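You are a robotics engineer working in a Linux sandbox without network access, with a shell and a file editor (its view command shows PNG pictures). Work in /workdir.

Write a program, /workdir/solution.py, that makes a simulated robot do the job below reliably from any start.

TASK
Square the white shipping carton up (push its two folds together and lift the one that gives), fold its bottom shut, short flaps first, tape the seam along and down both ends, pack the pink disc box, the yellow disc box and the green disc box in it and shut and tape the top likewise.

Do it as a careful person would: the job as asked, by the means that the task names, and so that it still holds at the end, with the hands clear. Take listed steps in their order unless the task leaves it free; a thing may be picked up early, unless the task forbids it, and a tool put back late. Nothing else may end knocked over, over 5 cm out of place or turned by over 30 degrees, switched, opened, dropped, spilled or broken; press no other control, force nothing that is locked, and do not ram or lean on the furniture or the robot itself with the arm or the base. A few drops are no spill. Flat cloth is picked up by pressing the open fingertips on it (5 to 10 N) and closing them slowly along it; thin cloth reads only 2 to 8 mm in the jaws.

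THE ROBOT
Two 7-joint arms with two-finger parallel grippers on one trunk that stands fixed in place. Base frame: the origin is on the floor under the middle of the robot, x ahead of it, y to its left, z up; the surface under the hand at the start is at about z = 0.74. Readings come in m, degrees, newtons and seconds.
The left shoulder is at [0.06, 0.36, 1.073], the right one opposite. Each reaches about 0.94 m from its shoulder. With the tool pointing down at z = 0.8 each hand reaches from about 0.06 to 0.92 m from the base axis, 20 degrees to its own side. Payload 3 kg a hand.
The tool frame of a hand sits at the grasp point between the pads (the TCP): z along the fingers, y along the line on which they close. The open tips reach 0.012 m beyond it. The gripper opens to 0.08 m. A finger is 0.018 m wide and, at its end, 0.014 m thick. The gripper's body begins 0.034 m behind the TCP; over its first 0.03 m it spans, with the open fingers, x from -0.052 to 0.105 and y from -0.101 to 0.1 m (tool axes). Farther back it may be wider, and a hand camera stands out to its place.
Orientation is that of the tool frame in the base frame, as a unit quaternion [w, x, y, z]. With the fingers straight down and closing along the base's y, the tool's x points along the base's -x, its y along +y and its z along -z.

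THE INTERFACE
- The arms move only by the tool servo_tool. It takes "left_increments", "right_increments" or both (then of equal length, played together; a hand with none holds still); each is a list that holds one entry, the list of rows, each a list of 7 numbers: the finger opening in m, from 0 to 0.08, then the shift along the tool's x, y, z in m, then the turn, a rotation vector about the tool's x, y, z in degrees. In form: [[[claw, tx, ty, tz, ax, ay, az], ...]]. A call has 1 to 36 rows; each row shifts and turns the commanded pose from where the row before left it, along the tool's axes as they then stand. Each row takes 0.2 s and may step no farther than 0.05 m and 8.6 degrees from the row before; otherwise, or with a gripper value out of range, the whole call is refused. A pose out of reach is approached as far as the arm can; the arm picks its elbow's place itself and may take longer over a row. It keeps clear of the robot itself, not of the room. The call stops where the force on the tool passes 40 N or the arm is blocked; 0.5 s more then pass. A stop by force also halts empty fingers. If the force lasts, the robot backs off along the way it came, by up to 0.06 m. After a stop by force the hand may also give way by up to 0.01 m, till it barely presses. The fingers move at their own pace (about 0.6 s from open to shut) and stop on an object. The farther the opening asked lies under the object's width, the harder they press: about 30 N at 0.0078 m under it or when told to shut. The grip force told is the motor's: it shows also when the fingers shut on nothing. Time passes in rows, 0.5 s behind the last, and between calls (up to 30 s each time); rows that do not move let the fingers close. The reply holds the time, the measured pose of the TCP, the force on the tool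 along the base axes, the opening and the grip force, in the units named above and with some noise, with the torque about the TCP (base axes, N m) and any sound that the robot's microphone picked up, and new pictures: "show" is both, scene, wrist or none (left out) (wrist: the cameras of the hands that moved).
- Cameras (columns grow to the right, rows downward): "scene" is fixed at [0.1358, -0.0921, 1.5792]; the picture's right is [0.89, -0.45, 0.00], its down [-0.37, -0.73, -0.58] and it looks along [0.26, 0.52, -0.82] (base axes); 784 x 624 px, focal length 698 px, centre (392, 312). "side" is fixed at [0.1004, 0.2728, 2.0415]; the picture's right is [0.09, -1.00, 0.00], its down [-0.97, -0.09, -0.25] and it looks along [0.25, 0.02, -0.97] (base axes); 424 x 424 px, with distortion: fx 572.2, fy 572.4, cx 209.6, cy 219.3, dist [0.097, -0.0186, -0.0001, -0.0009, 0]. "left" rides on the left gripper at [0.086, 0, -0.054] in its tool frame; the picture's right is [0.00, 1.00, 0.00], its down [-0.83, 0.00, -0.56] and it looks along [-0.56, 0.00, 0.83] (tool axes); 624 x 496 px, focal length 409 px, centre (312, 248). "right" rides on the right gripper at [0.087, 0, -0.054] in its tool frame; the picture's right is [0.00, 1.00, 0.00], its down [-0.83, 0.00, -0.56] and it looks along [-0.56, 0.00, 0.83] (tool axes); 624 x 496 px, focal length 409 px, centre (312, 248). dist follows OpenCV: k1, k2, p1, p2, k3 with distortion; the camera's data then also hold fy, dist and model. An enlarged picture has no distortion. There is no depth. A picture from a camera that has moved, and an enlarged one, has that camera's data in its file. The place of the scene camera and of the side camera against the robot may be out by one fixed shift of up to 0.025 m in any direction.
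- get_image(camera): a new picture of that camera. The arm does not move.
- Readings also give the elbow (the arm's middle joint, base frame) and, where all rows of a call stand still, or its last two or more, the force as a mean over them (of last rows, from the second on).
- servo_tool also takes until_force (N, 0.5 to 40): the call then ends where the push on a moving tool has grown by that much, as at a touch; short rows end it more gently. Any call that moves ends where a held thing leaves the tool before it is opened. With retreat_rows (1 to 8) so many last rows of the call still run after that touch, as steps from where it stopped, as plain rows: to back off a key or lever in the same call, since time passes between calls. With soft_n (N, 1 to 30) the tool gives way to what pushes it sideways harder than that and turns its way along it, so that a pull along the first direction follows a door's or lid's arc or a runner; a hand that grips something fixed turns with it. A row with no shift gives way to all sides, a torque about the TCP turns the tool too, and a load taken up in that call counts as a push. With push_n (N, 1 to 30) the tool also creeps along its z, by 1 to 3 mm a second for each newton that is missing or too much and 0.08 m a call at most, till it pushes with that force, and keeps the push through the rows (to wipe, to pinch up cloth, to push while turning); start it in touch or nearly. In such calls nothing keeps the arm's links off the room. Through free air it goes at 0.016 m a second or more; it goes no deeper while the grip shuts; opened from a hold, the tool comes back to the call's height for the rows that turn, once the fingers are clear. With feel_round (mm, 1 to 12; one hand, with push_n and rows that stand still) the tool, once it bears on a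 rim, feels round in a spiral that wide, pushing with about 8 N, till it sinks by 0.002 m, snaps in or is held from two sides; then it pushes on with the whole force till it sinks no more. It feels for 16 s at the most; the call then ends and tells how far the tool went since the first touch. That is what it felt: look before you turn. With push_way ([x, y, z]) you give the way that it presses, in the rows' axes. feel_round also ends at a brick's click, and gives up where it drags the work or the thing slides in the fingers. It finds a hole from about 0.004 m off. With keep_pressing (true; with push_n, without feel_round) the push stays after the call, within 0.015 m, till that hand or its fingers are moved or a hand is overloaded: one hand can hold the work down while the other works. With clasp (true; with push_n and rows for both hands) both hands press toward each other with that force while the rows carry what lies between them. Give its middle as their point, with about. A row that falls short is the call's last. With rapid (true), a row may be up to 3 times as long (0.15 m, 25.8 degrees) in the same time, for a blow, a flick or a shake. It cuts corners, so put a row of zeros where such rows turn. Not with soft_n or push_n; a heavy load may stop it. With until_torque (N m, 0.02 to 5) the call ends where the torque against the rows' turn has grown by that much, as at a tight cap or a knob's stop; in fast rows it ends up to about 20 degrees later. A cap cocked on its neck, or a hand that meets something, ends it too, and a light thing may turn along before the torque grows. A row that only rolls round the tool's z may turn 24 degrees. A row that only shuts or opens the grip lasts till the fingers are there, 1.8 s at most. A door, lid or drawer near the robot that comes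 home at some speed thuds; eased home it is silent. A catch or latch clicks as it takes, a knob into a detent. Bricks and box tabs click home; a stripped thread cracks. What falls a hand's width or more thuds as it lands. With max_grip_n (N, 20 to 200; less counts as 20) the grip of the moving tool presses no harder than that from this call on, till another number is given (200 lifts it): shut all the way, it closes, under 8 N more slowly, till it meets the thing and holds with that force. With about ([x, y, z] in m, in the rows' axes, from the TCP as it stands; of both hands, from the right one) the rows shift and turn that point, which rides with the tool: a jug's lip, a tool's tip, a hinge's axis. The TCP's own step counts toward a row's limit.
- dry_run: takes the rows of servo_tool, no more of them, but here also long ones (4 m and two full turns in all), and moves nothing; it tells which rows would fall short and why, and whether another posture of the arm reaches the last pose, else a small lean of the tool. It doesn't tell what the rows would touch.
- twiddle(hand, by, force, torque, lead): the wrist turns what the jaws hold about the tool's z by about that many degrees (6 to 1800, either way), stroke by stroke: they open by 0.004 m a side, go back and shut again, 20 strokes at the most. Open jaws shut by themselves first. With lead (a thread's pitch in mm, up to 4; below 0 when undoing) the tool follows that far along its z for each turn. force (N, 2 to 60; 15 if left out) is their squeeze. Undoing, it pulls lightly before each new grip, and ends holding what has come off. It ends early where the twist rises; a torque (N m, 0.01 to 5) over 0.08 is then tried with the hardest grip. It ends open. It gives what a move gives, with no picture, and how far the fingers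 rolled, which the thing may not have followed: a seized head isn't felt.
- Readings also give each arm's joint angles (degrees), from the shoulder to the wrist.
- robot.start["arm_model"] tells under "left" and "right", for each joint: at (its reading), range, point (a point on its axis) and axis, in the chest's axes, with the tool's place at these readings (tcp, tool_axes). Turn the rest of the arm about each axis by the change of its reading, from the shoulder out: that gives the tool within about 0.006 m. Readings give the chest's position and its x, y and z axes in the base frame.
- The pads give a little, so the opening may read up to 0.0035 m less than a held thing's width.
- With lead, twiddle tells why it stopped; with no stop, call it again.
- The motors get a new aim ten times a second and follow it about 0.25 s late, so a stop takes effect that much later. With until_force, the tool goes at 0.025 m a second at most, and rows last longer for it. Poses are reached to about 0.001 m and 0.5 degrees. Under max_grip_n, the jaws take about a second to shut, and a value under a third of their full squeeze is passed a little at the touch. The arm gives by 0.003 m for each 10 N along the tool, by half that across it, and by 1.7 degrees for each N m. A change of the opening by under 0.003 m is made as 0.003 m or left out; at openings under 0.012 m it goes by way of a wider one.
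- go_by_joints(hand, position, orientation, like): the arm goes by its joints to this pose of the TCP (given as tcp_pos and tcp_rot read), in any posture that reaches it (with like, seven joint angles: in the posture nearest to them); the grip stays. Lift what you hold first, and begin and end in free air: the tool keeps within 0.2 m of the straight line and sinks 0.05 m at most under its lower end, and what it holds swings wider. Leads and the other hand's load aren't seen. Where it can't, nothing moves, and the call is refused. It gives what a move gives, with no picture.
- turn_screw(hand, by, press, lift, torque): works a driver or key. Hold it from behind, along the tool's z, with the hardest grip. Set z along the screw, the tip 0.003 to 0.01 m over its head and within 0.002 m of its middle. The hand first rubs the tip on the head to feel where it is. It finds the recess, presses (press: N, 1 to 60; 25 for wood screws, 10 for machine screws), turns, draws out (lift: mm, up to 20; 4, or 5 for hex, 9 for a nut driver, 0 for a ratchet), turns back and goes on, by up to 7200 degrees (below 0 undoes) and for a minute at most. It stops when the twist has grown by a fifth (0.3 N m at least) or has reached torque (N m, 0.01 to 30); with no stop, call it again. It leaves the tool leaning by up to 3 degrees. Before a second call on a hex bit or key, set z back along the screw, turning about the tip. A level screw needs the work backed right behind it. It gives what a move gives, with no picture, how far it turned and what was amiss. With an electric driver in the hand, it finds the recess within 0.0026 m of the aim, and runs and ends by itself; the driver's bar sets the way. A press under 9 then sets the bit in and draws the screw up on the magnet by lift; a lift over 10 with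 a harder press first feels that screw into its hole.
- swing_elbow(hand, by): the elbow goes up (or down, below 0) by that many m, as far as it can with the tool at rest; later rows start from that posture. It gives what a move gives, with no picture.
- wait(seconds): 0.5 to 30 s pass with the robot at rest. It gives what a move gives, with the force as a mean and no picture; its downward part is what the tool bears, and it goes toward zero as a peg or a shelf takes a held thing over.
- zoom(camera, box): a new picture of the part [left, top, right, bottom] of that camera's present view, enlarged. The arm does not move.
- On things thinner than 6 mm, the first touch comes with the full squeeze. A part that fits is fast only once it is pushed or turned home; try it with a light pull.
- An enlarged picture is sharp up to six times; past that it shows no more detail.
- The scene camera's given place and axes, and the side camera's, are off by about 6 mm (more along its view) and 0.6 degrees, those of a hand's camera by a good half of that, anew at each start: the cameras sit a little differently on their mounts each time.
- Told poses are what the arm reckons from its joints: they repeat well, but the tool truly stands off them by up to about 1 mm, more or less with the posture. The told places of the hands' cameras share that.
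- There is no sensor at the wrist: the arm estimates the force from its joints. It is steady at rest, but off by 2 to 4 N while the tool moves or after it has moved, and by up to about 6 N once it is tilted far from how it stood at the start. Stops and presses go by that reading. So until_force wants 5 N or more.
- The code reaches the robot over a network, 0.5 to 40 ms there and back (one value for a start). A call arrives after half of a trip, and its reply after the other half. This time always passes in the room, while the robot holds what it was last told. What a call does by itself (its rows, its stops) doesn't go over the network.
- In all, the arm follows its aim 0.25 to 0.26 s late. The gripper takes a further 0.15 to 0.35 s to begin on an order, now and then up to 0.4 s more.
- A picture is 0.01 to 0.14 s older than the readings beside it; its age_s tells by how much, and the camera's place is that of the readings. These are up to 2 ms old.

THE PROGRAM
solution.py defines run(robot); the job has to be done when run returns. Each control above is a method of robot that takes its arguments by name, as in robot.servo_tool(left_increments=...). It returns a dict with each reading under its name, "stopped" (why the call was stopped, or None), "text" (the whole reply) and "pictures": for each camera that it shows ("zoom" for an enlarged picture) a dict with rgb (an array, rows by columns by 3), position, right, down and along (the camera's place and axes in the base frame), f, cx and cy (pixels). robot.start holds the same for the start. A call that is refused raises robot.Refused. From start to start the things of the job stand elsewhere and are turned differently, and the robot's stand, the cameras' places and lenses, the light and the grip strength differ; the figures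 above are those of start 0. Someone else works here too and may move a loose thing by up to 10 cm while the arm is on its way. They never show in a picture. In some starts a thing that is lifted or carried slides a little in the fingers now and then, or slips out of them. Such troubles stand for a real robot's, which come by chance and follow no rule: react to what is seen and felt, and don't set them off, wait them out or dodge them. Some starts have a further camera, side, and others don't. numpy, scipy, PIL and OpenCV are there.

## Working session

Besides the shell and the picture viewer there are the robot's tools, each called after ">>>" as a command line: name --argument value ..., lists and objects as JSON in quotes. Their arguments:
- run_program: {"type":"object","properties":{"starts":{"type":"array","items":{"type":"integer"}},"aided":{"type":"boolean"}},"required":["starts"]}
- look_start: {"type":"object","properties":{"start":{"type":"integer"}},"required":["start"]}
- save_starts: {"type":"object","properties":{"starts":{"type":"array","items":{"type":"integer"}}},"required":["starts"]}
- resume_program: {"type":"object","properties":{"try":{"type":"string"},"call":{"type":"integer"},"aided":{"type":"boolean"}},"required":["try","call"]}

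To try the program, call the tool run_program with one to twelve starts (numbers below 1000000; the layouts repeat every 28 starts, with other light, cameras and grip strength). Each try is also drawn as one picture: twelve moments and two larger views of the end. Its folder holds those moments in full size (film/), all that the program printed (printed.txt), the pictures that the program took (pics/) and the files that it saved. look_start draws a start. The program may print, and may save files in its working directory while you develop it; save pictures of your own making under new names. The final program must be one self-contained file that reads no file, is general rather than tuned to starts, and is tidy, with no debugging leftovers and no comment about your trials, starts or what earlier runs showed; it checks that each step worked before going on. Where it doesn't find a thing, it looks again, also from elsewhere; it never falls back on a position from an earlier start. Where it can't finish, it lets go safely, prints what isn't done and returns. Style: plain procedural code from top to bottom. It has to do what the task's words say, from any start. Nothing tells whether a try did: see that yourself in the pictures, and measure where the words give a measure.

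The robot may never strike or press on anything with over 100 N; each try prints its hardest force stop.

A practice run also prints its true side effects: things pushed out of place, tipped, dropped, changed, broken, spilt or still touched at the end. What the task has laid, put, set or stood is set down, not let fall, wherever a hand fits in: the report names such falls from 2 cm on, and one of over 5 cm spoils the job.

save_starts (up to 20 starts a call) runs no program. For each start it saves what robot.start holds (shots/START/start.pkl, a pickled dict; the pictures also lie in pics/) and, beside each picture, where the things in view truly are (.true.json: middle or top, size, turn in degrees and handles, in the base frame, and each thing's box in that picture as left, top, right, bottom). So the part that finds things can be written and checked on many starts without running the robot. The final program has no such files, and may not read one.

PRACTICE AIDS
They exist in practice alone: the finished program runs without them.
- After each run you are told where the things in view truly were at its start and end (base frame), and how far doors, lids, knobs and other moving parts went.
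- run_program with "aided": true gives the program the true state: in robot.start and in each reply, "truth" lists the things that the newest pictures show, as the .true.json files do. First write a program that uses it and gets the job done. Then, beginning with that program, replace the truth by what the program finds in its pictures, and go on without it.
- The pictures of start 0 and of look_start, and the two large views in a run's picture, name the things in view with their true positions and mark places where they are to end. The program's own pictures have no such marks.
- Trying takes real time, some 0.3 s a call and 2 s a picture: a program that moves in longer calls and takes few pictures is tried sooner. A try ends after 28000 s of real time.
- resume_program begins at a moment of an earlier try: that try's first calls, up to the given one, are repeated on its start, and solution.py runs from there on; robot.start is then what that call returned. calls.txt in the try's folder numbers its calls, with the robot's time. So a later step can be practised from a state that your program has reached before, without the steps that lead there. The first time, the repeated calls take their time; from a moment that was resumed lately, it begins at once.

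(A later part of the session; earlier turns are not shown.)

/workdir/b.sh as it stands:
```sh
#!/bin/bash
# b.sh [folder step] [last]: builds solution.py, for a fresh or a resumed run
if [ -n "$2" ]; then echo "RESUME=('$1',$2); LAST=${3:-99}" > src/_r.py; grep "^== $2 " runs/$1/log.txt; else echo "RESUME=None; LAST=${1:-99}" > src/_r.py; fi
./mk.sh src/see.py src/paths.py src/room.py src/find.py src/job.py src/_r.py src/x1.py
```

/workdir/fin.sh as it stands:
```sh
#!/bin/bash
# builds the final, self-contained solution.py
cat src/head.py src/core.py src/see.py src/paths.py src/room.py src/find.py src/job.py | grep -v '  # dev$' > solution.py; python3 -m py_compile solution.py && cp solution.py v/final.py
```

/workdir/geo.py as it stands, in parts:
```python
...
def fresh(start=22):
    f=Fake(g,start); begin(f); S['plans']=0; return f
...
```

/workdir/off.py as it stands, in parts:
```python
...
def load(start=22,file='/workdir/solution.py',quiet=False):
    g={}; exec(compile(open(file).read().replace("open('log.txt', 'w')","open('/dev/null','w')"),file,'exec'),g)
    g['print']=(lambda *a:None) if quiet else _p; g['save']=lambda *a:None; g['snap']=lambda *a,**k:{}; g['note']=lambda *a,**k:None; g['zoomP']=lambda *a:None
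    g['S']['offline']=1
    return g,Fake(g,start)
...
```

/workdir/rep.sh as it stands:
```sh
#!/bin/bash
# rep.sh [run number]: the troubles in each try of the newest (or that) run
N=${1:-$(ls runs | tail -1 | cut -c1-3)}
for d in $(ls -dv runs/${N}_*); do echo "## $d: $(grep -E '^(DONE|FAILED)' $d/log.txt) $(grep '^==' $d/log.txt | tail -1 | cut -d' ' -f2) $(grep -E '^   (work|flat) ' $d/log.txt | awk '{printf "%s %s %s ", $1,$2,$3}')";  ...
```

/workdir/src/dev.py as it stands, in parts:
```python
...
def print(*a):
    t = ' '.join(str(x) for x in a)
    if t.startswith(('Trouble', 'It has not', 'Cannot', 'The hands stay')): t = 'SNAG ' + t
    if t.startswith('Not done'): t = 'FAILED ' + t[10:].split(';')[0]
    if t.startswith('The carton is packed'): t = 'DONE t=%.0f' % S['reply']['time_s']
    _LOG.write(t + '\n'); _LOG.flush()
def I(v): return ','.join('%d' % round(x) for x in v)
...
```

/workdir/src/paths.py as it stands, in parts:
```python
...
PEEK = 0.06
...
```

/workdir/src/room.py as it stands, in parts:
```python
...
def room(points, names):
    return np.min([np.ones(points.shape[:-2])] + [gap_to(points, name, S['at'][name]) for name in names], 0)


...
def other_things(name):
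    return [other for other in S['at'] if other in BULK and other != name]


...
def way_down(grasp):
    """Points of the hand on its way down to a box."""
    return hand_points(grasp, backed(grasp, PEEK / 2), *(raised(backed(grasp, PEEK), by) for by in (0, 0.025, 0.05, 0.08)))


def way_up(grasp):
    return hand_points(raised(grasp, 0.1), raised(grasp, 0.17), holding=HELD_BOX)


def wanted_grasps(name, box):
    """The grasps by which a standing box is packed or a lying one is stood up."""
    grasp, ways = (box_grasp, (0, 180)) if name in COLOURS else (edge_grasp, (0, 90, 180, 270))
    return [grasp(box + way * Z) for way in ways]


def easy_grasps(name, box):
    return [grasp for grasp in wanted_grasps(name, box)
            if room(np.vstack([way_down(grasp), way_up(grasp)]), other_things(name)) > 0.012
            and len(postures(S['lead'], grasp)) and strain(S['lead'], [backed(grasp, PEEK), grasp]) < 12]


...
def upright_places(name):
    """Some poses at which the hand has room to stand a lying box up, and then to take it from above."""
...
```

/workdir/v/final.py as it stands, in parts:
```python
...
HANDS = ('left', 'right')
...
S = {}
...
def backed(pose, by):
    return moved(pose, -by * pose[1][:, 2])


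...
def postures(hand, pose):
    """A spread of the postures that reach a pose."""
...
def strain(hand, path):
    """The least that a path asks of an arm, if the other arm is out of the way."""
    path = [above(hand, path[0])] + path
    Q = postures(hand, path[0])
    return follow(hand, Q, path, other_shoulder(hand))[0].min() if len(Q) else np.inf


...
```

```bash
cd /workdir && cp -r src old/src144 && ./fin.sh && cp solution.py v/final_144.py; cut -c1-170 runs/144_start204/log.txt | sed -n '/^== 13/,$p' | grep -v "^     truth" | head -70; echo ...; tail -8 runs/144_start204/log.txt | cut -c1-200
```

```text
== 13 pack the green box t=950 call=371 g=54 cpu=263
  see gree 831,-196,128 q0.75 
  see gree 831,-196,128 q0.75 
  again gree 828,-194,127 q0.59 
   shift green 831,-196,128 831,-296,128 askew 0
  again gree 829,-194,128 q0.63 
  see gree 834,-297,129 q0.76 
  see gree 834,-297,129 q0.75 
  again gree 831,-295,129 q0.63 
  again gree 832,-295,129 q0.58 
     !! t=1032.7 stopped in row 6 (right hand): the held thing left the tool; the commanded pose is now the measured one
SNAG Trouble while trying to pack the green box: a move was stopped: stopped in row 6 (right hand): the held thing left the tool; the commanded pose is now the measured o
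   <snag>
[snag] t=1032.7 | L p=494,48,1281 e=0,0,-1 F=-3,-1,2 q=8,-10,22,101,11,80,-38 | R p=828,-306,893 e=0,0,0 F=-1,-1,-2 g=0.0 q=-8,54,20,64,-18,64,-117
  see stancart 629,-266,-11,-3,2,0,-58,-59 q0.66 
     inside [0.0, 0.0]
     inside [0.0]
SNAG It has not worked to pack the green box.
  see fallgree 789,-338,32 q0.65 
  see fallgree 789,-338,122 q0.43 
  see fallgree 832,85,0 q0.00 
  see fallgree 832,85,0 q0.00 
  see fallgree 789,-337,32 q0.63 
  again fallgree 786,-337,32 q0.74 
   shift fallen green 789,-337,32 829,-317,77 askew -44
[press] t=1114.3 | R p=790,-336,784 e=1,1,3 F=-2,0,4
[press] t=1115.6 | R p=790,-336,784 e=1,1,5 F=-4,0,8
[dragged] t=1127.8 | R p=830,-316,784 e=1,1,5 F=-1,-3,6
  see fallgree 831,-321,70 q0.78 
  see fallgree 831,-321,70 q0.73 
  see fallgree 831,-321,70 q0.74 
  again fallgree 828,-320,70 q0.75 
   shift fallen green 831,-321,70 791,-361,85 askew 60
[press] t=1185.8 | R p=831,-321,784 e=0,0,3 F=-3,1,7
[dragged] t=1192.7 | R p=792,-359,784 e=0,2,3 F=0,2,7
  see fallgree 793,-360,84 q0.38 
  see fallgree 832,85,0 q0.00 
  see fallgree 832,85,0 q0.00 
  see fallgree 794,-359,84 q0.56 
  see fallgree 793,-360,84 q0.38 
  see gree 832,85,0 q0.00 
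  see gree 832,85,0 q0.00 
  see fallgree 794,-359,84 q0.56 
  see fallgree 793,-360,84 q0.38 
  see fallgree 832,85,0 q0.00 
  see fallgree 832,85,0 q0.00 
  see fallgree 793,-358,84 q0.56 
  again fallgree 790,-359,84 q0.71 
   shift fallen green 793,-358,84 833,-338,69 askew 74
[press] t=1280.3 | R p=794,-360,784 e=1,-2,3 F=-2,0,6
[press] t=1281.7 | R p=794,-360,784 e=1,-2,5 F=-4,0,10
[dragged] t=1287.4 | R p=834,-340,784 e=1,-2,5 F=-4,-1,7
  see fallgree 833,-339,159 q0.76 
  see fallgree 832,-340,159 q0.74 
  see fallgree 832,-340,159 q0.73 
  again fallgree 830,-338,160 q0.79 
   shift fallen green 832,-340,159 792,-360,174 askew -30
[press] t=1344.7 | R p=833,-340,784 e=0,-1,3 F=-2,0,5
[press] t=1346.0 | R p=833,-340,784 e=0,-1,5 F=-2,-1,8
[dragged] t=1351.7 | R p=794,-359,784 e=2,0,5 F=2,1,5
  see fallgree 793,-359,-9 q0.39 
  see fallgree 832,85,0 q0.00 
  see fallgree 832,85,0 q0.00 
  see fallgree 794,-358,171 q0.57 
  see fallgree 793,-359,-9 q0.39 
  see gree 832,85,0 q0.00 
  see gree 832,85,0 q0.00 
  see fallgree 794,-357,171 q0.58 
  see fallgree 793,-359,171 q0.39 
  see fallgree 832,85,0 q0.00 
...
   <snag>
[snag] t=4297.9 | L p=494,48,1282 e=0,0,0 F=-3,-1,2 q=8,-10,23,101,10,80,-38 | R p=746,-188,1098 e=0,0,0 F=1,-1,-2 q=-1,33,20,68,-6,83,62
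  see stancart 629,-264,-11,-3,2,0,-58,-60 q0.67 
     truth 
     inside [0.0, 0.0]
     inside [0.0]
SNAG It has not worked to pack the green box.
FAILED pack the green box
```

```bash
cd /workdir && cat src/job.py | sed -n '/^def pack/,$p' | head -330
```

```text
def pack(colour):
    """Takes a box by its faces, a little off its middle, and stands it in the carton."""
    def go(box):
        grasps = easy_grasps(colour, box)
        whole_ways = [[grasp, above(hand, grasp), above(hand, put), put] for grasp in grasps]
        return grasps[reach(hand, *whole_ways, *([grasp] for grasp in grasps)) % len(grasps)]

    if not is_outside(colour):
        return
    make_handy(colour)
    hand, put = S['lead'], slot_pose(carton(), S['slots'][0])
    lift_box(colour, approach(colour, go, hand), 2 * BOX[1])
    reach(hand, [put])
    move(**{hand: raised(put, 0.17)}, step=0.02)
    if seen_again(S['form'], HANDS[hand == 'left']) is None:
        put = slot_pose(find_again(S['form']), S['slots'][0])
        move(**{hand: raised(put, 0.17)}, step=0.02, turn=6)
    servo(**{hand: put}, step=0.006, until_force=8)
    S['slots'] = S['slots'][1:] + S['slots'][:1]
    note('in', hand)  # dev
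    if S[hand][0][2] > put[0][2] + 0.025:
        raise Snag('the %s box does not go in' % colour)
    withdraw(hand, 0.037, 0.11)


def shows_inside(views, colour):
    points = placed(slab(LENGTH - 0.02, WIDTH - 0.015, 0.08), carton())
    print('     inside', [round(float(np.mean(likeness(lookup(view['tone'], project(view, points)), colour) > 0.4)), 2) for view in views])  # dev
    return any(np.mean(likeness(lookup(view['tone'], project(view, points)), colour) > 0.4) > 0.03 for view in views)


def is_packed(colour):
    see_carton(S['form'], carton())
    middle, ahead, _ = site(carton(), 0.05)
    if not (shows_inside(S['views'], colour) or shows_inside(look_at(middle, ahead, 80), colour)):
        return False
    forget(colour, 'fallen ' + colour)
    return True


# ---------------------------------------------------------------- the job

STEPS = [('look the table over', survey, None), ('bring the flat carton within reach', lay_out, None),
         ('square the carton up', square_up, is_squared), ('stand it bottom up', stand_up, stands, False),
         ('fold the short bottom flaps', fold_short_flaps, short_flaps_folded, False),
         ('fold the long bottom flaps', fold_long_flaps, long_flaps_folded, False),
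         ('tape the bottom', tape_seam, is_taped, False), ('put the tape gun back', return_gun, None),
         ('lay the carton down', tip_over, lies), ('stand it upright', stand_up, stands, True),
         ('spread the long top flaps', spread_long_flaps, long_flaps_spread),
         *[('pack the %s box' % colour, pack, is_packed, colour) for colour in COLOURS],
         ('fold the short top flaps', fold_short_flaps, short_flaps_folded, True),
         ('fold the long top flaps', fold_long_flaps, long_flaps_folded, True),
         ('tape the top', tape_seam, is_taped, True), ('put the tape gun back', return_gun, None)]


def carry_out(words, action, check, *arguments):
    """Does a step, and again if it has not worked. Tells whether it is done."""
    if not mark(words): return False  # dev
    for _ in range(6):
        try:
            action(*arguments)
            if check is None or check(*arguments):
                return True
        except (Snag, S['robot'].Refused) as snag:
            print('Trouble while trying to %s: %s.' % (words, snag))
            trouble()  # dev
            let_go()
            if check is not None and check(*arguments):
                return True
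        print('It has not worked to %s.' % words)
    return False


def run(robot):
    begin(robot)
    to_do = list(STEPS)
    RESUMING(robot, to_do)  # dev
    try:
        while to_do and carry_out(*to_do[0]):
            del to_do[0]
    except Exception as error:
        print('Cannot go on: %r.' % error)
        CRASHED()  # dev
    try:
        if to_do:
            let_go()
        if 'work' in S:
            park(*HANDS)
    except (Snag, robot.Refused) as snag:
        print('The hands stay where they are: %s.' % snag)
    print('Not done: %s.' % '; '.join(words for words, *_ in to_do) if to_do else 'The carton is packed and taped.')
```

```bash
cd /workdir && ./rep.sh 144 150 3 | grep -v "^$" | head -50
```

```text
## runs/144_start200: FAILED lay the carton down 8 work 520,133,0 0.1+0.3 flat 595,199,-15 1.4+1.3 
     !! t=187.1 right hand : row 2 (row 2: the arm is stretched; short by 0.01 m and 0.0 degrees)
     !! t=351.5 heard: thud
     !! t=351.5 stopped in row 27 (right hand): the held thing left the tool
## runs/144_start204: FAILED pack the green box 13 work 628,-268,-12 8.0+1.7 flat 629,-319,-5 2.0+3.0 
   shift yellow 875,-199,94 855,-339,64 askew -15
   shift green 914,-93,127 834,-193,127 askew -90
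     ?? t=418.6 left drift from 37,46,-7,70,56,63,-100 to 28,58,20,61,33,51,-90 not 41,57,-5,60,56,58,-97
## runs/144_start212: DONE t=1128 17 work 550,101,0 0.3+0.1 flat 523,59,0 0.1+0.9 
   shift pink 675,457,160 675,457,115 askew -30
   shift green 632,346,14 632,366,14 askew 0
## runs/144_start213: DONE t=1182 17 work 503,114,0 0.1+0.5 flat 551,228,20 2.9+1.0 
   shift green 578,438,83 698,418,83 askew 0
   shift pink 474,535,153 474,515,109 askew -44
   shift yellow 684,507,26 604,467,26 askew 89
## runs/144_start214: DONE t=1042 17 work 524,83,0 0.1+0.2 flat 476,84,0 -0.8+1.1 
     ?? t=1.5 wall gap 23 q=7,-53,-20,157,-17,75,-1 p=337,447,1096
   shift pink 497,437,177 497,417,177 askew 0
## runs/144_start215: DONE t=1166 17 work 536,131,0 0.1+0.2 flat 548,167,-35 1.9+3.1 
     !! t=181.3 right hand : row 1 (row 1: the arm is stretched; short by 0.029 m and 0.0 degrees)
     !! t=336.6 stopped in row 10 (right hand): the held thing left the tool
SNAG tape the bottom: a move was stopped: stopped in row 10 (right hand): the held thing left the tool
## runs/144_start216: DONE t=1129 17 work 502,115,0 0.2+0.5 flat 596,228,-20 5.0+1.8 
   shift pink 624,485,180 784,465,180 askew 0
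   shift yellow 601,392,63 621,512,63 askew 0
## runs/144_start217: DONE t=1113 17 work 524,101,0 0.1+0.2 flat 395,59,0 1.5+1.5 
     ?? t=143.2 wall gap 14 q=26,-37,-9,150,-6,67,111 p=397,262,1095
SNAG elbow 26,-37,-9,150,-6,67,111
SNAG elbow 26,-37,-9,150,-5,67,111
## runs/144_start218: DONE t=1023 17 work 537,82,0 0.3+0.1 flat 519,118,0 0.4+1.2 
## runs/144_start219: DONE t=1127 17 work 552,118,0 0.3+0.2 flat 525,43,0 0.5+0.9 
   shift pink 558,342,23 558,362,53 askew 30
   shift yellow 671,311,-8 711,311,7 askew 15
## runs/144_start220: DONE t=1016 17 work 552,100,0 0.3+0.1 flat 510,58,-5 0.5+1.0 
## runs/144_start221: DONE t=1276 17 work 628,-293,-6 7.4+1.8 flat 638,-351,15 1.0+2.6 
   shift green 907,-151,149 847,-171,149 askew 15
     !! t=284.6 right hand : row 3 (row 3: joint 1 at its end (1 is at the shoulder); short by 0.01 
     !! t=619.9 right hand : row 2 (row 2: the arm is stretched; short by 0.037 m and 0.0 degrees)
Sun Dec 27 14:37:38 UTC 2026
```

```bash
cd /workdir && cat src/job.py | sed -n '/^# -* .*box/,/^def pack/p' | head -150; grep -n "^def \|^# --" src/job.py | head -90
```

```text
3:# ---------------------------------------------------------------- taking hold and letting go
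5:def grip(hand, least, most, what, squeeze=200):
10:def withdraw(hand, opening, by=0.05):
16:def put_back(hand):
33:def let_go():
54:# ---------------------------------------------------------------- making room
56:def carried_along(pose, start, end):
62:def lower_onto(name, hand, grasp, peek=None):
82:def drag(hand, path, step=0.002):
96:def slide_box(name, kept_clear):
122:def shift_box(name, kept_clear):
134:def drag_flat_carton(goal, gain):
147:def clear_places():
163:def fetch_flat_carton():
176:def lay_out():
185:# ---------------------------------------------------------------- squaring the carton up and turning it over
187:def square_up():
207:def is_squared():
211:def stand_up(shut):
226:def stands(shut):
230:def standing_form(shut):
234:def tip_over():
252:def lies():
256:# ---------------------------------------------------------------- folding the flaps
261:def fold_short_flaps(packed):
276:def short_flaps_folded(_):
281:def fold_long_flaps(packed):
302:def long_flaps_folded(_):
307:def spread_long_flaps():
320:def long_flaps_spread():
325:# ---------------------------------------------------------------- taping
327:def roll(top, ahead, *keys):
337:def tape_is_cut():
341:def press_on(top, ahead, key, inward, free):
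352:def tape_wall(top, ahead, way, heights, lean):
360:def run_tape(top, ahead, holding):
384:def take_gun(grasp):
395:def check_gun():
408:def tape_seam(packed):
431:def drag_gun(name):
441:def topple_gun(name, path):
453:def turn_gun_over(name, path):
464:def return_gun():
491:def shows_tape(views, points):
497:def is_taped(packed):
514:# ---------------------------------------------------------------- packing
516:def lift_box(name, grasp, width):
524:def right_box(name):
538:def is_outside(colour):
542:def make_handy(colour):
558:def pack(colour):
583:def shows_inside(views, colour):
589:def is_packed(colour):
598:# ---------------------------------------------------------------- the job
613:def carry_out(words, action, check, *arguments):
631:def run(robot):
```

```bash
cd /workdir && grep -E "shift|SNAG Trouble" runs/144_start204/log.txt | cut -c1-130 | head -50; grep -E "^==" runs/144_start204/log.txt | sed -n 12,16p
```

```text
   shift yellow 875,-199,94 855,-339,64 askew -15
   shift green 914,-93,127 834,-193,127 askew -90
   shift pink 758,-81,-21 758,-61,23 askew 44
SNAG Trouble while trying to pack the pink box: a move was stopped: stopped in row 4 (right hand): the held thing left the tool; t
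   shift green 831,-196,128 831,-296,128 askew 0
SNAG Trouble while trying to pack the green box: a move was stopped: stopped in row 6 (right hand): the held thing left the tool; 
   shift fallen green 789,-337,32 829,-317,77 askew -44
   shift fallen green 831,-321,70 791,-361,85 askew 60
   shift fallen green 793,-358,84 833,-338,69 askew 74
   shift fallen green 832,-340,159 792,-360,174 askew -30
   shift fallen green 794,-358,171 834,-318,171 askew -14
   shift fallen green 832,-323,171 792,-363,171 askew -30
   shift fallen green 794,-361,172 834,-321,172 askew -14
   shift fallen green 833,-322,172 833,-342,247 askew -45
SNAG Trouble while trying to pack the green box: the green box cannot be taken.
   shift fallen green 820,-336,188 820,-336,263 askew -45
   shift fallen green 815,-340,121 775,-380,166 askew 15
   shift fallen green 777,-375,152 817,-335,167 askew 14
   shift fallen green 817,-335,166 837,-295,166 askew -30
   shift fallen green 836,-296,-14 776,-376,-14 askew 0
   shift fallen green 777,-374,166 837,-314,166 askew 0
   shift fallen green 837,-314,-15 777,-374,-15 askew 0
   shift fallen green 777,-374,-14 837,-314,-14 askew 0
SNAG Trouble while trying to pack the green box: the green box cannot be taken.
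   shift fallen green 835,-314,76 815,-354,76 askew 45
   shift fallen green 816,-352,76 836,-312,76 askew 59
   shift fallen green 837,-311,166 817,-351,166 askew -45
   shift fallen green 817,-349,76 837,-309,76 askew 60
   shift fallen green 838,-308,166 818,-348,166 askew -44
   shift fallen green 819,-345,-14 839,-305,-14 askew 0
   shift fallen green 838,-306,-14 818,-346,-14 askew 0
   shift fallen green 819,-345,-14 779,-365,-14 askew 0
SNAG Trouble while trying to pack the green box: the green box cannot be taken.
   shift fallen green 779,-366,-14 819,-326,-14 askew 0
   shift fallen green 819,-325,166 779,-345,181 askew -30
   shift fallen green 781,-347,178 821,-347,163 askew -15
   shift fallen green 820,-345,164 780,-385,164 askew -29
   shift fallen green 778,-386,164 818,-346,164 askew 0
   shift fallen green 818,-347,73 818,-287,88 askew 60
   shift fallen green 817,-289,88 797,-349,88 askew 60
   shift fallen green 799,-348,87 819,-288,87 askew 59
SNAG Trouble while trying to pack the green box: the green box cannot be taken.
   shift fallen green 820,-288,88 820,-348,73 askew 59
   shift fallen green 820,-348,-16 820,-288,-1 askew 0
   shift fallen green 822,-295,176 782,-355,176 askew -29
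   shift fallen green 783,-353,-4 823,-293,-4 askew 0
   shift fallen green 825,-293,-4 825,-333,-19 askew 0
   shift fallen green 827,-329,73 787,-349,88 askew 60
   shift fallen green 788,-350,86 828,-330,71 askew 90
   shift fallen green 828,-330,72 828,-270,87 askew 60
== 11 pack the pink box t=744 call=276 g=33 cpu=216
== 12 pack the yellow box t=903 call=348 g=49 cpu=260
== 13 pack the green box t=950 call=371 g=54 cpu=263
```

```bash
cd /workdir && sed -n '54,133p;514,557p' src/job.py
```

```text
# ---------------------------------------------------------------- making room

def carried_along(pose, start, end):
    """Where a hand's pose goes if it rides on a thing that goes from start to end."""
    turn = rot(Z, end[2] - start[2])
    return placed(0 * Z, end) + turn @ (pose[0] - placed(0 * Z, start)), turn @ pose[1], pose[2]


def lower_onto(name, hand, grasp, peek=None):
    """Makes the grasp true by where the hand sees the thing from nearby, and feels its way to it:
    along the fingers, or straight down if it has looked from another pose."""
    move(**{hand: peek or backed(grasp, PEEK)}, step=0.025)
    seen = seen_again(name, hand)
    if seen is None:
        raise Snag('the %s is not where it was' % name)
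    grasp, S['at'][name] = carried_along(grasp, S['at'][name], seen), seen
    for aside in (0, 0.0025, -0.0025, 0.005, -0.005):
        tried = moved(grasp, aside * grasp[1][:, 1])
        hover = raised(tried, 0.045) if peek else backed(tried, 0.033)
        move(**{hand: hover}, step=0.015)
        servo(**{hand: tried}, step=0.005, until_force=7)
        if np.linalg.norm(S[hand][0] - tried[0]) < 0.007:
            return
        print('     !! felt', I(measured(hand)[0] * 1e3))  # dev
        work(**{hand: hover}, step=0.008)
    raise Snag('the fingers do not get round the %s' % name)


def drag(hand, path, step=0.002):
    """Open fingertips press on a thing and take it along the path; slowly, if it is hard."""
    move(**{hand: raised(path[0], 0.012)}, step=0.02)
    free = force(hand)[2]
    for depth in np.arange(0.003, 0.014, 0.002):
        work(**{hand: raised(path[0], -depth)}, step=0.7 * step, hold=2)
        note('press', hand)  # dev
        if force(hand)[2] - free > 8:
            break
    work(**{hand: [raised(pose, -depth) for pose in path]}, step=step, turn=430 * step, hold=2)
    note('dragged', hand)  # dev
    work(**{hand: shifted(hand, 0.03 * Z)}, step=0.01)


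def slide_box(name, kept_clear):
    """Slides a box to a place where it is in nobody's way and easy to grasp. Tells whether there was such a way."""
    def go(_):
        options = sliding_paths(name, kept_clear)
        return options[reach(hand, *(path for _, path in options))]

    hand = S['lead']
    find_again(name, True)
    if not sliding_paths(name, kept_clear):
        return False
    goal, (peek, hold, there) = approach(name, go, hand)
    print('   shift', name, I(S['at'][name] * (1e3, 1e3, 1)), I(goal * (1e3, 1e3, 1)), 'askew %d' % wrap(azimuth(hold[1][:, 0]) - S['at'][name][2], 180))  # dev
    if name in COLOURS:
        lower_onto(name, hand, hold)
        grip(hand, 0.027, 0.078, name + ' box')
        there = there[:2] + (0.0,)
        work(**{hand: [raised(S[hand], 0.003), raised(there, 0.003), there]}, step=0.006, turn=4)
        withdraw(hand, hold[2])
    else:
        move(**{hand: peek}, step=0.025)
        drag(hand, [hold, there])
    S['at'][name] = goal
    find_again(name, True)
    return True


def shift_box(name, kept_clear):
    """Slides a box; if need be, after the boxes beside it that leave the hand no room. Tells whether it could."""
    if slide_box(name, kept_clear):
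        return True
    others = other_things(name)
    for _, hold in itertools.islice(sliding_holds(name, [other for other in others if other not in BOXES]), 3):
        beside = [other for other in others if other in BOXES and room(way_down(hold), [other]) < 0.014]
        if beside and all(slide_box(other, np.vstack([kept_clear, way_down(hold)])) for other in beside):
            return slide_box(name, kept_clear)
    return False


# ---------------------------------------------------------------- packing

def lift_box(name, grasp, width):
    hand = S['lead']
    lower_onto(name, hand, grasp)
    grip(hand, width - 0.004, width + 0.003, name + ' box')
    S['held'][hand] = S[hand]
    work(**{hand: above(hand, S[hand])}, step=0.015)


def right_box(name):
    """Takes a fallen box by an edge, and stands it up with that edge on top."""
    def go(box):
        grasps = easy_grasps(name, box)
        return grasps[reach(hand, *([backed(grasp, PEEK), grasp] for grasp in grasps))]

    hand, places = S['lead'], upright_places(name)
    lift_box(name, approach(name, go, hand), 2 * BOX[0])
    goal = places[reach(hand, *([upright_hold(place)] for place in places))]
    print('   shift: right', name, I(S['at'][name] * (1e3, 1e3, 1)), I(goal * (1e3, 1e3, 1)))  # dev
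    S['held'][hand], S['at'][name] = upright_hold(goal), goal
    put_back(hand)


def is_outside(colour):
    return colour in S['at'] or 'fallen ' + colour in S['at']


def make_handy(colour):
    """Stands a box up and slides it till it can be taken. If the next box leaves no room for that, that one is packed first."""
    for attempt in range(8):
        name = find_upright_or_fallen(colour)
        grasps = easy_grasps(name, S['at'][name])
        later = [other for other in COLOURS[COLOURS.index(colour) + 1:] if is_outside(other)]
        if grasps and name == colour:
            return
        if grasps and upright_places(name):
            right_box(name)
        elif later and attempt > 1 or not shift_box(name, placed(slab(LENGTH, WIDTH, 0.04), carton())):
            if not (later and carry_out('pack the %s box' % later[0], pack, is_packed, later[0])):
                break
    raise Snag('the %s box cannot be taken' % colour)
```

```bash
cd /workdir && grep -n "^def " src/room.py src/paths.py | cut -c1-110; sed -n '/^def box_grasps/,/^def [a-z_]*gun/p' src/room.py | head -150
```

```text
src/room.py:5:def lattice(*ranges):
src/room.py:9:def outline(half_x, half_y, *heights):
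src/room.py:14:def slab(half_x, half_y, height):
src/room.py:38:def hand_points(*poses, holding=np.zeros((0, 3))):
src/room.py:47:def gap_to(points, name, pose):
src/room.py:56:def room(points, names):
src/room.py:60:def spread_over(points, poses):
src/room.py:66:def room_at(points, poses, names):
src/room.py:70:def crowding(points, poses, movable=()):
src/room.py:82:def overhang(points, poses):
src/room.py:86:def least_strain(options):
src/room.py:93:def cheapest(poses, costs, paths):
src/room.py:115:def table_poses(step, turns):
src/room.py:121:def work_sweep(pose):
src/room.py:129:def flat_sweep(flat):
src/room.py:134:def standing_moves(lying, place, shut):
src/room.py:140:def choose_work_place(movable):
src/room.py:159:def opened(pose, skew=0, short=0, long=0):
src/room.py:163:def lying_pose(flat):
src/room.py:168:def folding_outline(hand, flat):
src/room.py:172:def choose_flat_place(flat, place, movable):
src/room.py:186:def drag_route(start, goal):
src/room.py:198:def dragging_sweep(start, goal):
src/room.py:203:def other_things(name):
src/room.py:207:def beyond_reach(poses):
src/room.py:212:def way_down(grasp):
src/room.py:217:def way_up(grasp):
src/room.py:221:def wanted_grasps(name, box):
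src/room.py:227:def easy_grasps(name, box):
src/room.py:233:def sliding_holds(name, others):
src/room.py:251:def hand_room(hold, poses, others):
src/room.py:258:def grasp_room(name, poses, others):
src/room.py:263:def free_places(name, box, hold, kept_clear):
src/room.py:288:def sliding_paths(name, kept_clear):
src/room.py:297:def laying_path(start, home):
src/room.py:305:def is_cramped(path):
src/room.py:310:def toppling_paths(name, gun):
src/room.py:321:def returning_paths(name, gun):
src/room.py:335:def handier_place(name):
src/room.py:349:def dragging_paths(name, goal):
src/room.py:361:def upright_places(name):
src/paths.py:5:def smooth(keys, steps):
src/paths.py:14:def site(pose, height=0.0):
src/paths.py:19:def if_far(allowance):
src/paths.py:24:def rim_height(packed):
src/paths.py:28:def fold_poses(flat, angle, lean, squeeze, shift):
src/paths.py:38:def fold_paths(flat, keys, steps=(4, 3, 0.0033, 0.01)):
src/paths.py:47:def standing_path(lying, place, shut, pitch):
src/paths.py:69:def standing_paths(lying, place, shut):
src/paths.py:73:def short_flap_path(pose, packed, end, deepest):
src/paths.py:93:def long_flap_paths(pose, packed):
src/paths.py:103:def spreading_paths(pose):
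src/paths.py:114:def gun_grasp(gun):
src/paths.py:118:def gun_peek(name, gun, grasp):
src/paths.py:124:def turning_path(gun, place, side):
src/paths.py:136:def roll_grasp(name, gun, tilt, lean):
src/paths.py:144:def gun_press(name, gun, askew, lean, off):
src/paths.py:153:def rolling(top, ahead, way, height, lean):
src/paths.py:160:def taping_path(pose, packed):
src/paths.py:168:def holding_path(pose, packed):
src/paths.py:178:def clasp_poses(pose, place, tilt, lift, press, steep):
src/paths.py:193:def lying_place(place):
src/paths.py:197:def clasping_paths(pose, steep):
src/paths.py:201:def tipping_paths(pose, place, press, steep=50):
src/paths.py:206:def tipping_outline(pose, place, steep=50):
src/paths.py:215:def slot_pose(pose, slot):
src/paths.py:220:def box_grasp(box, askew=0, off=0.012, lean=0):
src/paths.py:225:def fingertips_on(point, way, lean, opening):
src/paths.py:229:def top_press(box, askew, lean, off):
src/paths.py:235:def edge_grasp(box):
src/paths.py:240:def upright_hold(box):
```

```bash
cd /workdir && sed -n '60,114p;203,296p;361,370p' src/room.py; sed -n '215,243p' src/paths.py; sed -n '/^def reach/,/^def [a-z_]*(/p' src/core.py | head -50
```

```text
def spread_over(points, poses):
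    """Points that belong to the pose (0, 0, 0), at each of these poses."""
    turns = Rotation.from_rotvec(poses[:, 2:3] * Z, degrees=True).as_matrix()
    return points @ turns.transpose(0, 2, 1) + (poses * (1, 1, 0))[:, None]


def room_at(points, poses, names):
    return np.concatenate([room(spread_over(points, poses[k:k + 100]), names) for k in range(0, len(poses), 100)])


def crowding(points, poses, movable=()):
    """Grows where the points, put at the poses, come near the things on the table. A movable box costs no more than moving it."""
    points = points[np.unique(np.round(points / 0.008), axis=0, return_index=True)[1]]
    cost = 0
    S['gaps'] = []  # dev
    for name, height in [(colour, 0.11) for colour in COLOURS] + [('tape gun', 0.11), ('leaflet', 0.3)]:
        gap = room_at(points[points[:, 2] < TABLE + height], poses, [name])
        S['gaps'].append(gap)  # dev
        cost = cost + np.minimum(5 * shortfall(gap, 0.025) + 0.5 * shortfall(gap, 0.06), 1.6 if name in movable else np.inf)
    return cost


def overhang(points, poses):
    return 8 * shortfall(((spread_over(points, poses) - S['corner']) @ S['inward']).min(1), 0.025)


def least_strain(options):
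    least = 20
    for option in options:
        least = min(least, strain(*option)) if least > 0.3 else least
    return least


def cheapest(poses, costs, paths):
    """The pose at which its cost and the strain of the moves there add up to the least. Each move is a choice of (hand, path).
    A pose that strains the arms tells against those near it."""
    feared, totals = np.zeros(len(poses)), {}
    while len(totals) < (40 if min(totals.values(), default=20) < 12 else 200):
        k = np.argmin(costs + feared)
        if k in totals:
            break
        load = 0
        for options in paths(poses[k]):
            load += least_strain(options) if load < 20 else 0
        totals[k] = costs[k] + load
        feared = np.maximum(feared, min(load, 4) * (1 - np.linalg.norm((poses - poses[k]) / (0.06, 0.06, 20), axis=1)))
        feared[k] = max(feared[k], load)
    best = min(totals, key=totals.get)
    S['dbg'] = '%.1f+%.1f n=%d gaps %s' % (costs[best], totals[best] - costs[best], len(totals), I([g[best] * 1e3 for g in S['gaps']]))  # dev
    S['dbg'] += ' ' + ','.join('%.1f' % least_strain(p) for p in paths(poses[best]))  # dev
    if totals[best] - costs[best] >= 20:
        raise Snag('there is no place on the table where the hands can do this')
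    return poses[best]


def other_things(name):
    return [other for other in S['at'] if other in BULK and other != name]


def beyond_reach(poses):
    """How much farther off they are than the lead hand reaches when it points straight down."""
    return np.maximum(np.linalg.norm(to_shoulder(S['lead'], poses), axis=-1) - 0.775, 0)


def way_down(grasp):
    """Points of the hand on its way down to a box."""
    return hand_points(grasp, backed(grasp, PEEK / 2), *(raised(backed(grasp, PEEK), by) for by in (0, 0.025, 0.05, 0.08)))


def way_up(grasp):
    return hand_points(raised(grasp, 0.1), raised(grasp, 0.17), holding=HELD_BOX)


def wanted_grasps(name, box):
    """The grasps by which a standing box is packed or a lying one is stood up."""
    grasp, ways = (box_grasp, (0, 180)) if name in COLOURS else (edge_grasp, (0, 90, 180, 270))
    return [grasp(box + way * Z) for way in ways]


def easy_grasps(name, box):
    return [grasp for grasp in wanted_grasps(name, box)
            if room(np.vstack([way_down(grasp), way_up(grasp)]), other_things(name)) > 0.012
            and len(postures(S['lead'], grasp)) and strain(S['lead'], [backed(grasp, PEEK), grasp]) < 12]


def sliding_holds(name, others):
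    """The holds by which a box can be slid and that the hand has room for among other things, the squarest first.
    Each comes after the pose that the box takes in it, as jaws that shut askew turn it."""
    box, leans = S['at'][name], np.arange(-45, 46, 15)
    if name in COLOURS:
        holds = [((abs(askew) + abs(lean)) / 15 + (off != 0.012) / 2, box + askew * Z, box_grasp(box + way * Z, askew, off, lean))
                 for way, askew, off, lean in lattice((0, 180), (0, -15, 15, -30, 30, -44, 44), (-0.012, 0, 0.012), leans)]
        holds += [(2.5 + abs(lean) / 15, box, box_grasp(box, across, 0, lean))
                  for across, lean in lattice((90, 270), np.arange(-60, 61, 15))]
    else:
        holds = [(abs(lean) / 15 + 50 * abs(off), box, top_press(box, askew, lean, off))
                 for askew, lean, off in lattice(np.arange(0, 360, 15), (0, 25, -25, 40, -38), (0, -0.02, 0.02))]
    holds = [(cost + 3 * shortfall(gap, 0.02), at, hold) for cost, at, hold in holds
             for gap in [room(way_down(hold), others)] if gap > 0.008]
    return ((at, hold) for _, at, hold in sorted(holds, key=lambda entry: entry[0])
            if strain(S['lead'], [backed(hold, PEEK), hold]) < 12)


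def hand_room(hold, poses, others):
    """The room for the lead hand at a hold that is put at each of these poses; none where the arm is cramped or stretched."""
    wrists = np.linalg.norm(to_shoulder(S['lead'], spread_over(backed(hold, 0.25)[0][None], poses)[:, 0]), axis=1)
    points = np.vstack([hand_points(hold, backed(hold, PEEK)), way_up(hold)])
    return np.min([room_at(points, poses, others), (wrists - 0.26) / 2, (0.55 - 0.28 * hold[1][2, 2] - wrists) / 2], 0)


def grasp_room(name, poses, others):
    """The room for the best of the wanted grasps, if a box were at each of these poses."""
    return np.max([hand_room(grasp, poses, others) for grasp in wanted_grasps(name, 0 * Z)], 0)


def free_places(name, box, hold, kept_clear):
    """Where a box that is held so can be slid to, out of the way of the points. Those at which it is easy to grasp come first."""
    half, others = BOXES[name], other_things(name)
    poses = box + lattice(*[np.arange(-0.16, 0.17, 0.02)] * 2, np.arange(-75, 76, 15))
    body = placed(outline(half[0], half[1] + 0.005, 0.01, half[2], 2 * half[2]), np.zeros(3))
    clear = cKDTree(kept_clear).query(spread_over(body, poses), distance_upper_bound=0.04)[0].min(1)
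    new = (clear > 0.012) & ~np.isclose(poses, S['at'][name]).all(1)
    poses, clear = poses[new], clear[new]
    if not len(poses):
        return
    hand = (hand_points(hold) - placed(0 * Z, box)) @ rot(Z, box[2]) + TABLE * Z
    costs = 6 * np.linalg.norm(poses[:, :2] - box[:2], axis=1) + np.abs(poses[:, 2] - box[2]) / 90 + overhang(body, poses)
    costs += 4 * shortfall(clear, 0.04) + 2 * shortfall(room_at(body, poses, others), 0.035)
    costs += 3 * (beyond_reach(poses) > 0) + 30 * beyond_reach(poses) + 4 * shortfall(grasp_room(name, poses, others), 0.03)
    order, awkward = [k for k in np.argsort(costs)[:300] if costs[k] < 14 and gap_to(kept_clear, name, poses[k]) > 0.018], []
    for k in order:
        gaps = room_at(np.vstack([body, hand]), box + np.linspace(0, 1, 8)[:, None] * (poses[k] - box), others)
        if gaps.min() > min(gaps[0], 0.008) - 0.003:
            if costs[k] < costs[order[0]] + 1.5 and len(awkward) < 30 and easy_grasps(name, poses[k]):
                yield poses[k]
            elif not same_place(poses[k], box, 0.03, 20):
                awkward.append(poses[k])
    yield from awkward


def sliding_paths(name, kept_clear):
    """Some ways to slide a box out of the way of the points, each after the pose at which it ends."""
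    holds = itertools.islice(sliding_holds(name, other_things(name)), 8)
    ways = ((goal, [backed(hold, PEEK), hold, carried_along(hold, box, goal)]) for box, hold in holds
            for goal in itertools.islice(free_places(name, box, hold, kept_clear), 0, 7, 6))
    ways = list(itertools.islice((way for way in ways if strain(S['lead'], way[1]) < 12), 10))
    return [way for way in ways if easy_grasps(name, way[0])] or ways


def upright_places(name):
    """Some poses at which the hand has room to stand a lying box up, and then to take it from above."""
    box, others, hold = S['at'][name], other_things(name), upright_hold(0 * Z)[:2] + (0.08,)
    poses = box + lattice(*[np.arange(-0.28, 0.29, 0.04)] * 2, np.arange(0, 360, 20))
    costs = 3 * np.linalg.norm(poses[:, :2] - box[:2], axis=1) + overhang(outline(0.06, 0.06, 0), poses)
    costs += 6 * shortfall(hand_room(hold, poses, others), 0.03) + 4 * shortfall(grasp_room(COLOURS[0], poses, others), 0.04)
    ways = ((pose, upright_hold(pose)[:2] + (0.08,)) for pose in poses[np.argsort(costs)[:150:3]])
    free = (pose for pose, hold in ways if room(np.vstack([hand_points(hold, holding=HELD_BOX), way_up(hold)]), others) > 0.012
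            and strain(S['lead'], [hold, backed(hold, PEEK)]) < 12)
    return list(itertools.islice(free, 6))
def slot_pose(pose, slot):
    """The hand holds a box, a little off its middle, on the carton's floor, with its camera inside the flaps."""
    return placed(np.array([*slot, 0.0062 + BOX_GRIP]), pose), frame(-Z, -np.sign(slot[0]) * heading(pose[2])), 0.0


def box_grasp(box, askew=0, off=0.012, lean=0):
    way = heading(box[2] + askew)
    return placed(np.array([off, 0, BOX_GRIP]), box), frame(leaning(way, lean), way), 0.08 if askew else 0.056


def fingertips_on(point, way, lean, opening):
    return tip_at(point, frame(leaning(way, lean), way), opening, TIP - 0.009 * np.sign(lean) * X)


def top_press(box, askew, lean, off):
    """Open fingertips on top of a lying box, so far off its middle."""
    way = heading(box[2] + askew)
    return fingertips_on(placed(2 * LYING_BOX[2] * Z, box) + off * way, way, lean, 0.036 - abs(off) / 2)


def edge_grasp(box):
    """The hand leans back over an edge of a lying box, and takes it across its whole width."""
    return placed(np.array([-0.023, 0, 0.021]), box), frame(leaning(heading(box[2]), 45), heading(box[2])), 0.08


def upright_hold(box):
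    """That grasp, when the box stands at this pose with that edge on top."""
    way = heading(box[2] + 90)
    return placed(np.array([0, 0.005, 0.061]), box), frame(leaning(way, -45), way), 0.0
def reach_both(*choices, dislike=0):
    """Takes both hands over the first poses of two paths that are gone in step, in postures that suit the whole paths.
    Of several such pairs, each disliked by so much more than the one before, it takes the easiest, and tells which."""
    rise(*HANDS)
    found = []
    for ahead, distance in ((0, 0.32), (0.1, 0.32), (0, 0.22)):
        for k, (left, right) in enumerate(choices):
            left, right = [above('left', left[0])] * 2 + left, [above('right', right[0])] + right
            right.insert(0, apart(moved(right[0], ahead * heading(S['work'][2])), left[0], distance))
            alone = [arm_balls('right', track) for _, track, _ in plan('right', right, other_shoulder('right'))[:1]]
            for rank, track, _ in [way for beside in alone + [None] * len(alone)
                                   for way in plan('left', left, other_shoulder('left'), beside)[:2]]:
                ways = plan('right', right, other_arm('right'), arm_balls('left', track))
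                found += [(rank + ways[0][0] + (distance < 0.3) + dislike * k, k, left, right, ways)] if ways else []
        if found and min(entry[0] for entry in found) < 4.5:
            break
    for _, best, left, right, ways in sorted(found, key=lambda entry: entry[0])[:1]:
        track = travel('right', right[0], ways)
        ways = [] if track is None else plan('left', left, other_arm('left'), arm_balls('right', track))
        if travel('left', left[0], ways) is not None:
            move(right=right[1])
            return best
    raise Snag('the arms have no postures for the next move')


def looking(target, way, slope, distance):
def reach(hand, *paths, way_made=False):
    """Takes the hand over the first pose of a path, in a posture that suits the whole path; if need be by a detour, or after
    the other hand has made way. Of several paths it takes the first that is easy, or else the easiest, and tells which."""
    rise(hand)
    found = []
    for detour in (0 * Z, -0.12 * S['wall'][0], 0.1 * S['inward']):
        for k, path in enumerate(paths):
            top = above(hand, path[0])
            over = [moved(top, detour), top]
            ways = plan(hand, over + path, other_arm(hand))
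            found += [(ways[0][0] + 0.2 * k + 0.3 * detour.any(), k, over, ways)] if ways else []
            if ways and found[-1][0] < 1.5:
                break
        if found and min(entry[0] - 0.2 * entry[1] for entry in found) < 2.5:
            break
    for _, best, over, ways in sorted(found, key=lambda entry: entry[0]):
        if travel(hand, over[0], ways) is not None:
            if (over[0][0] != over[1][0]).any():
                move(**{hand: over[1]})
            return best
    if way_made or not paths:
        raise Snag('the %s arm has no posture for the next move' % hand)
    print('   shift: way made for', hand)  # dev
    make_way(hand, paths[0])
```

```bash
cd /workdir && cat t66.py | head -30; cat src/x1.py; sed -n '/^def RESUMING/,/^def [a-zA-Z]/p' src/dev.py | head -30; ls runs/144_start204 | grep -v "^g" | head -30; sed -n '/^def upright_places/,$p' src/room.py | head -3
```

```text
"""Monte Carlo of fallen guns, with the pile: python3 t66.py seed"""
import sys,glob,re; args=[int(a) for a in sys.argv[1:]]; sys.argv=sys.argv[:1]
from t5 import *
import geo; G=geo.g
files={}
for p in sorted(glob.glob('runs/1[0123]*_start*/state16.pkl')):
    if os.path.exists(p.replace('16.pkl','06.pkl')): files[int(re.search(r'start(\d+)',p).group(1))%28]=p
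def pile_of(d):
    K=pickle.load(open(d+'/state01.pkl','rb')); V=[]; S.update({k:K[k] for k in ('casts','mounts')})
    for g in (1,2): V+=[prepare(c,p) for c,p in pickle.load(open(d+'/g%02d.pkl'%g,'rb'))[0].items() if c in HANDS]
    cells=lattice(np.arange(.1,.4,.005),-K['lane']-np.arange(.09,.3,.005),[0]); best=None
    for v in V:
        t=lookup(v['tone'],project(v,placed(cells,K['at']['wall']))); m=(likeness(t,'wood')<.2)&(t[:,0]<.2)
        m=cv2.morphologyEx(np.uint8(m).reshape(len(np.arange(.1,.4,.005)),-1),cv2.MORPH_OPEN,np.ones((13,5))).ravel()>0
        if m.sum()>100 and v['camera']=='left': best=cells[m][:,1].max()
    return best if best is not None else -K['lane']-.13
def one(a):
    s,seed=a; rng=np.random.default_rng(s+100*seed); k=(6,16)[int(rng.integers(2))]; t0=time.time()
    S.clear(); S['offline']=1; f=fresh(s); keep={h:S[h] for h in HANDS}; side=pile_of(os.path.dirname(files[s])); S.update(pickle.load(open(files[s].replace('16.pkl','%02d.pkl'%k),'rb'))); S.update(keep); S['plans']=0; A=S['at']
    G.update(print=lambda *a:None,trace=lambda *h:None,trace_plan=lambda *a:None)
    if not os.environ.get('NOPILE'): BULK['pile']=[((.225,side-.1,0),(.095,.1,.058),0)]; A['pile']=A['wall']
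    home=S['gun place']=A.pop('tape gun'); name=(list(ON_EDGE)+['tape gun']+['fallen tape gun']*3)[int(rng.integers(6))]
    top,ahead,left=site(carton(),0); goal=(top+.12*ahead-.14*left)[:2]
    for _ in range(2000):
        p=np.r_[home[:2]+rng.uniform(0,1)*(goal-home[:2])+rng.normal(0,.05,2),home[2]+rng.uniform(-40,200)]
        P0=placed(GUN_OUTLINE*(1,.6,1),p)
        if room(P0,other_things(name))>.003 and (placed(0*Z,p)-S['corner'])@S['inward']>.05: break
    A[name]=p; out='%2d/%d k%d pile %d %s %s:'%(s,seed,k,(-side-S['lane'])*1e3,name[-8:],I(p*(1e3,1e3,1))); ok=False
    try:
        if not G['returning_paths'](name,p):


def RESUMING(robot, to_do):
    S['k'] = -1
    if RESUME:
        folder, first = RESUME
        S.update(pickle.load(open('/workdir/runs/%s/state%02d.pkl' % (folder, first), 'rb'))); take_reply(robot.start)
        for h in HANDS:
            if np.linalg.norm(measured(h)[0] - S[h][0]) > 0.005: sync(h)
        del to_do[:first]; S['k'] = first - 1
    S['robot'] = Spy(robot)
def CRASHED():
    import traceback; print('SNAG', traceback.format_exc())
_begin = begin
def begin(robot):
    if RESUME:
        s0 = pickle.load(open('/workdir/shots/0/start.pkl', 'rb'))
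        for k in ('arm_model', 'chest position'): robot.start.setdefault(k, s0[k])
    _begin(robot)
calls.txt
film
film.png
log.txt
pics
printed.txt
s01_snag.pkl
s01_snag.png
s02_snag.pkl
s02_snag.png
s03_snag.pkl
s03_snag.png
s04_snag.pkl
s04_snag.png
s05_snag.pkl
s05_snag.png
s06_snag.pkl
s06_snag.png
s07_snag.pkl
s07_snag.png
solution.py
state00.pkl
state01.pkl
state02.pkl
state03.pkl
state04.pkl
state05.pkl
state06.pkl
state07.pkl
state08.pkl
def upright_places(name):
    """Some poses at which the hand has room to stand a lying box up, and then to take it from above."""
    box, others, hold = S['at'][name], other_things(name), upright_hold(0 * Z)[:2] + (0.08,)
```

```bash
cd /workdir && ./b.sh && cat > t67.py <<'E'
import sys; sys.argv=sys.argv[:1]
from t5 import *
import geo; G=geo.g
S.clear(); S['offline']=1; f=fresh(8); keep={h:S[h] for h in HANDS}
S.update(pickle.load(open('runs/144_start204/state13.pkl','rb'))); S.update(keep); S['plans']=0; A=S['at']
G.update(print=lambda *a:None,trace=lambda *h:None,trace_plan=lambda *a:None)
print({k:I(v[:3]*(1e3,1e3,1)) for k,v in A.items()}, S['lead'])
A.pop('green'); n='fallen green'
for p in [(.789,-.337,32),(.831,-.321,70),(.793,-.358,84),(.837,-.314,-15),(.777,-.374,-14),(.82,-.288,88)]:
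    t0=time.time(); A[n]=np.array(p,float)
    print(p,[ '%d/%d/%.0f'%(1e3*room(np.vstack([way_down(g),way_up(g)]),other_things(n)),len(postures('right',g)),strain('right',[backed(g,PEEK),g])) for g in wanted_grasps(n,A[n])],'easy',len(easy_grasps(n,A[n])),'places',len(upright_places(n)),round(time.time()-t0,1))
E
timeout 120 python3 t67.py; ./fin.sh
```

```text
{'wall': '818,85,-45', 'green': '831,-196,128', 'tape gun': '493,-641,310', 'leaflet': '819,-479,-48', 'standing carton': '629,-265,-11'} right
(0.789, -0.337, 32) ['-54/55/1', '-39/0/inf', '13/0/inf', '-66/34/17'] easy 0 places 6 4.3
(0.831, -0.321, 70) ['-10/34/6', '-18/0/inf', '4/0/inf', '-58/59/19'] easy 0 places 6 4.1
(0.793, -0.358, 84) ['-6/31/0', '-8/0/inf', '-33/30/15', '-57/41/2'] easy 0 places 6 4.2
(0.837, -0.314, -15) ['-60/56/16', '1/37/4', '-6/0/inf', '3/0/inf'] easy 0 places 6 4.5
(0.777, -0.374, -14) ['-57/47/1', '-2/36/0', '-28/0/inf', '-35/32/12'] easy 0 places 6 4.3
(0.82, -0.288, 88) ['-5/31/4', '23/0/inf', '-19/0/40', '-61/57/15'] easy 0 places 6 4.3
```

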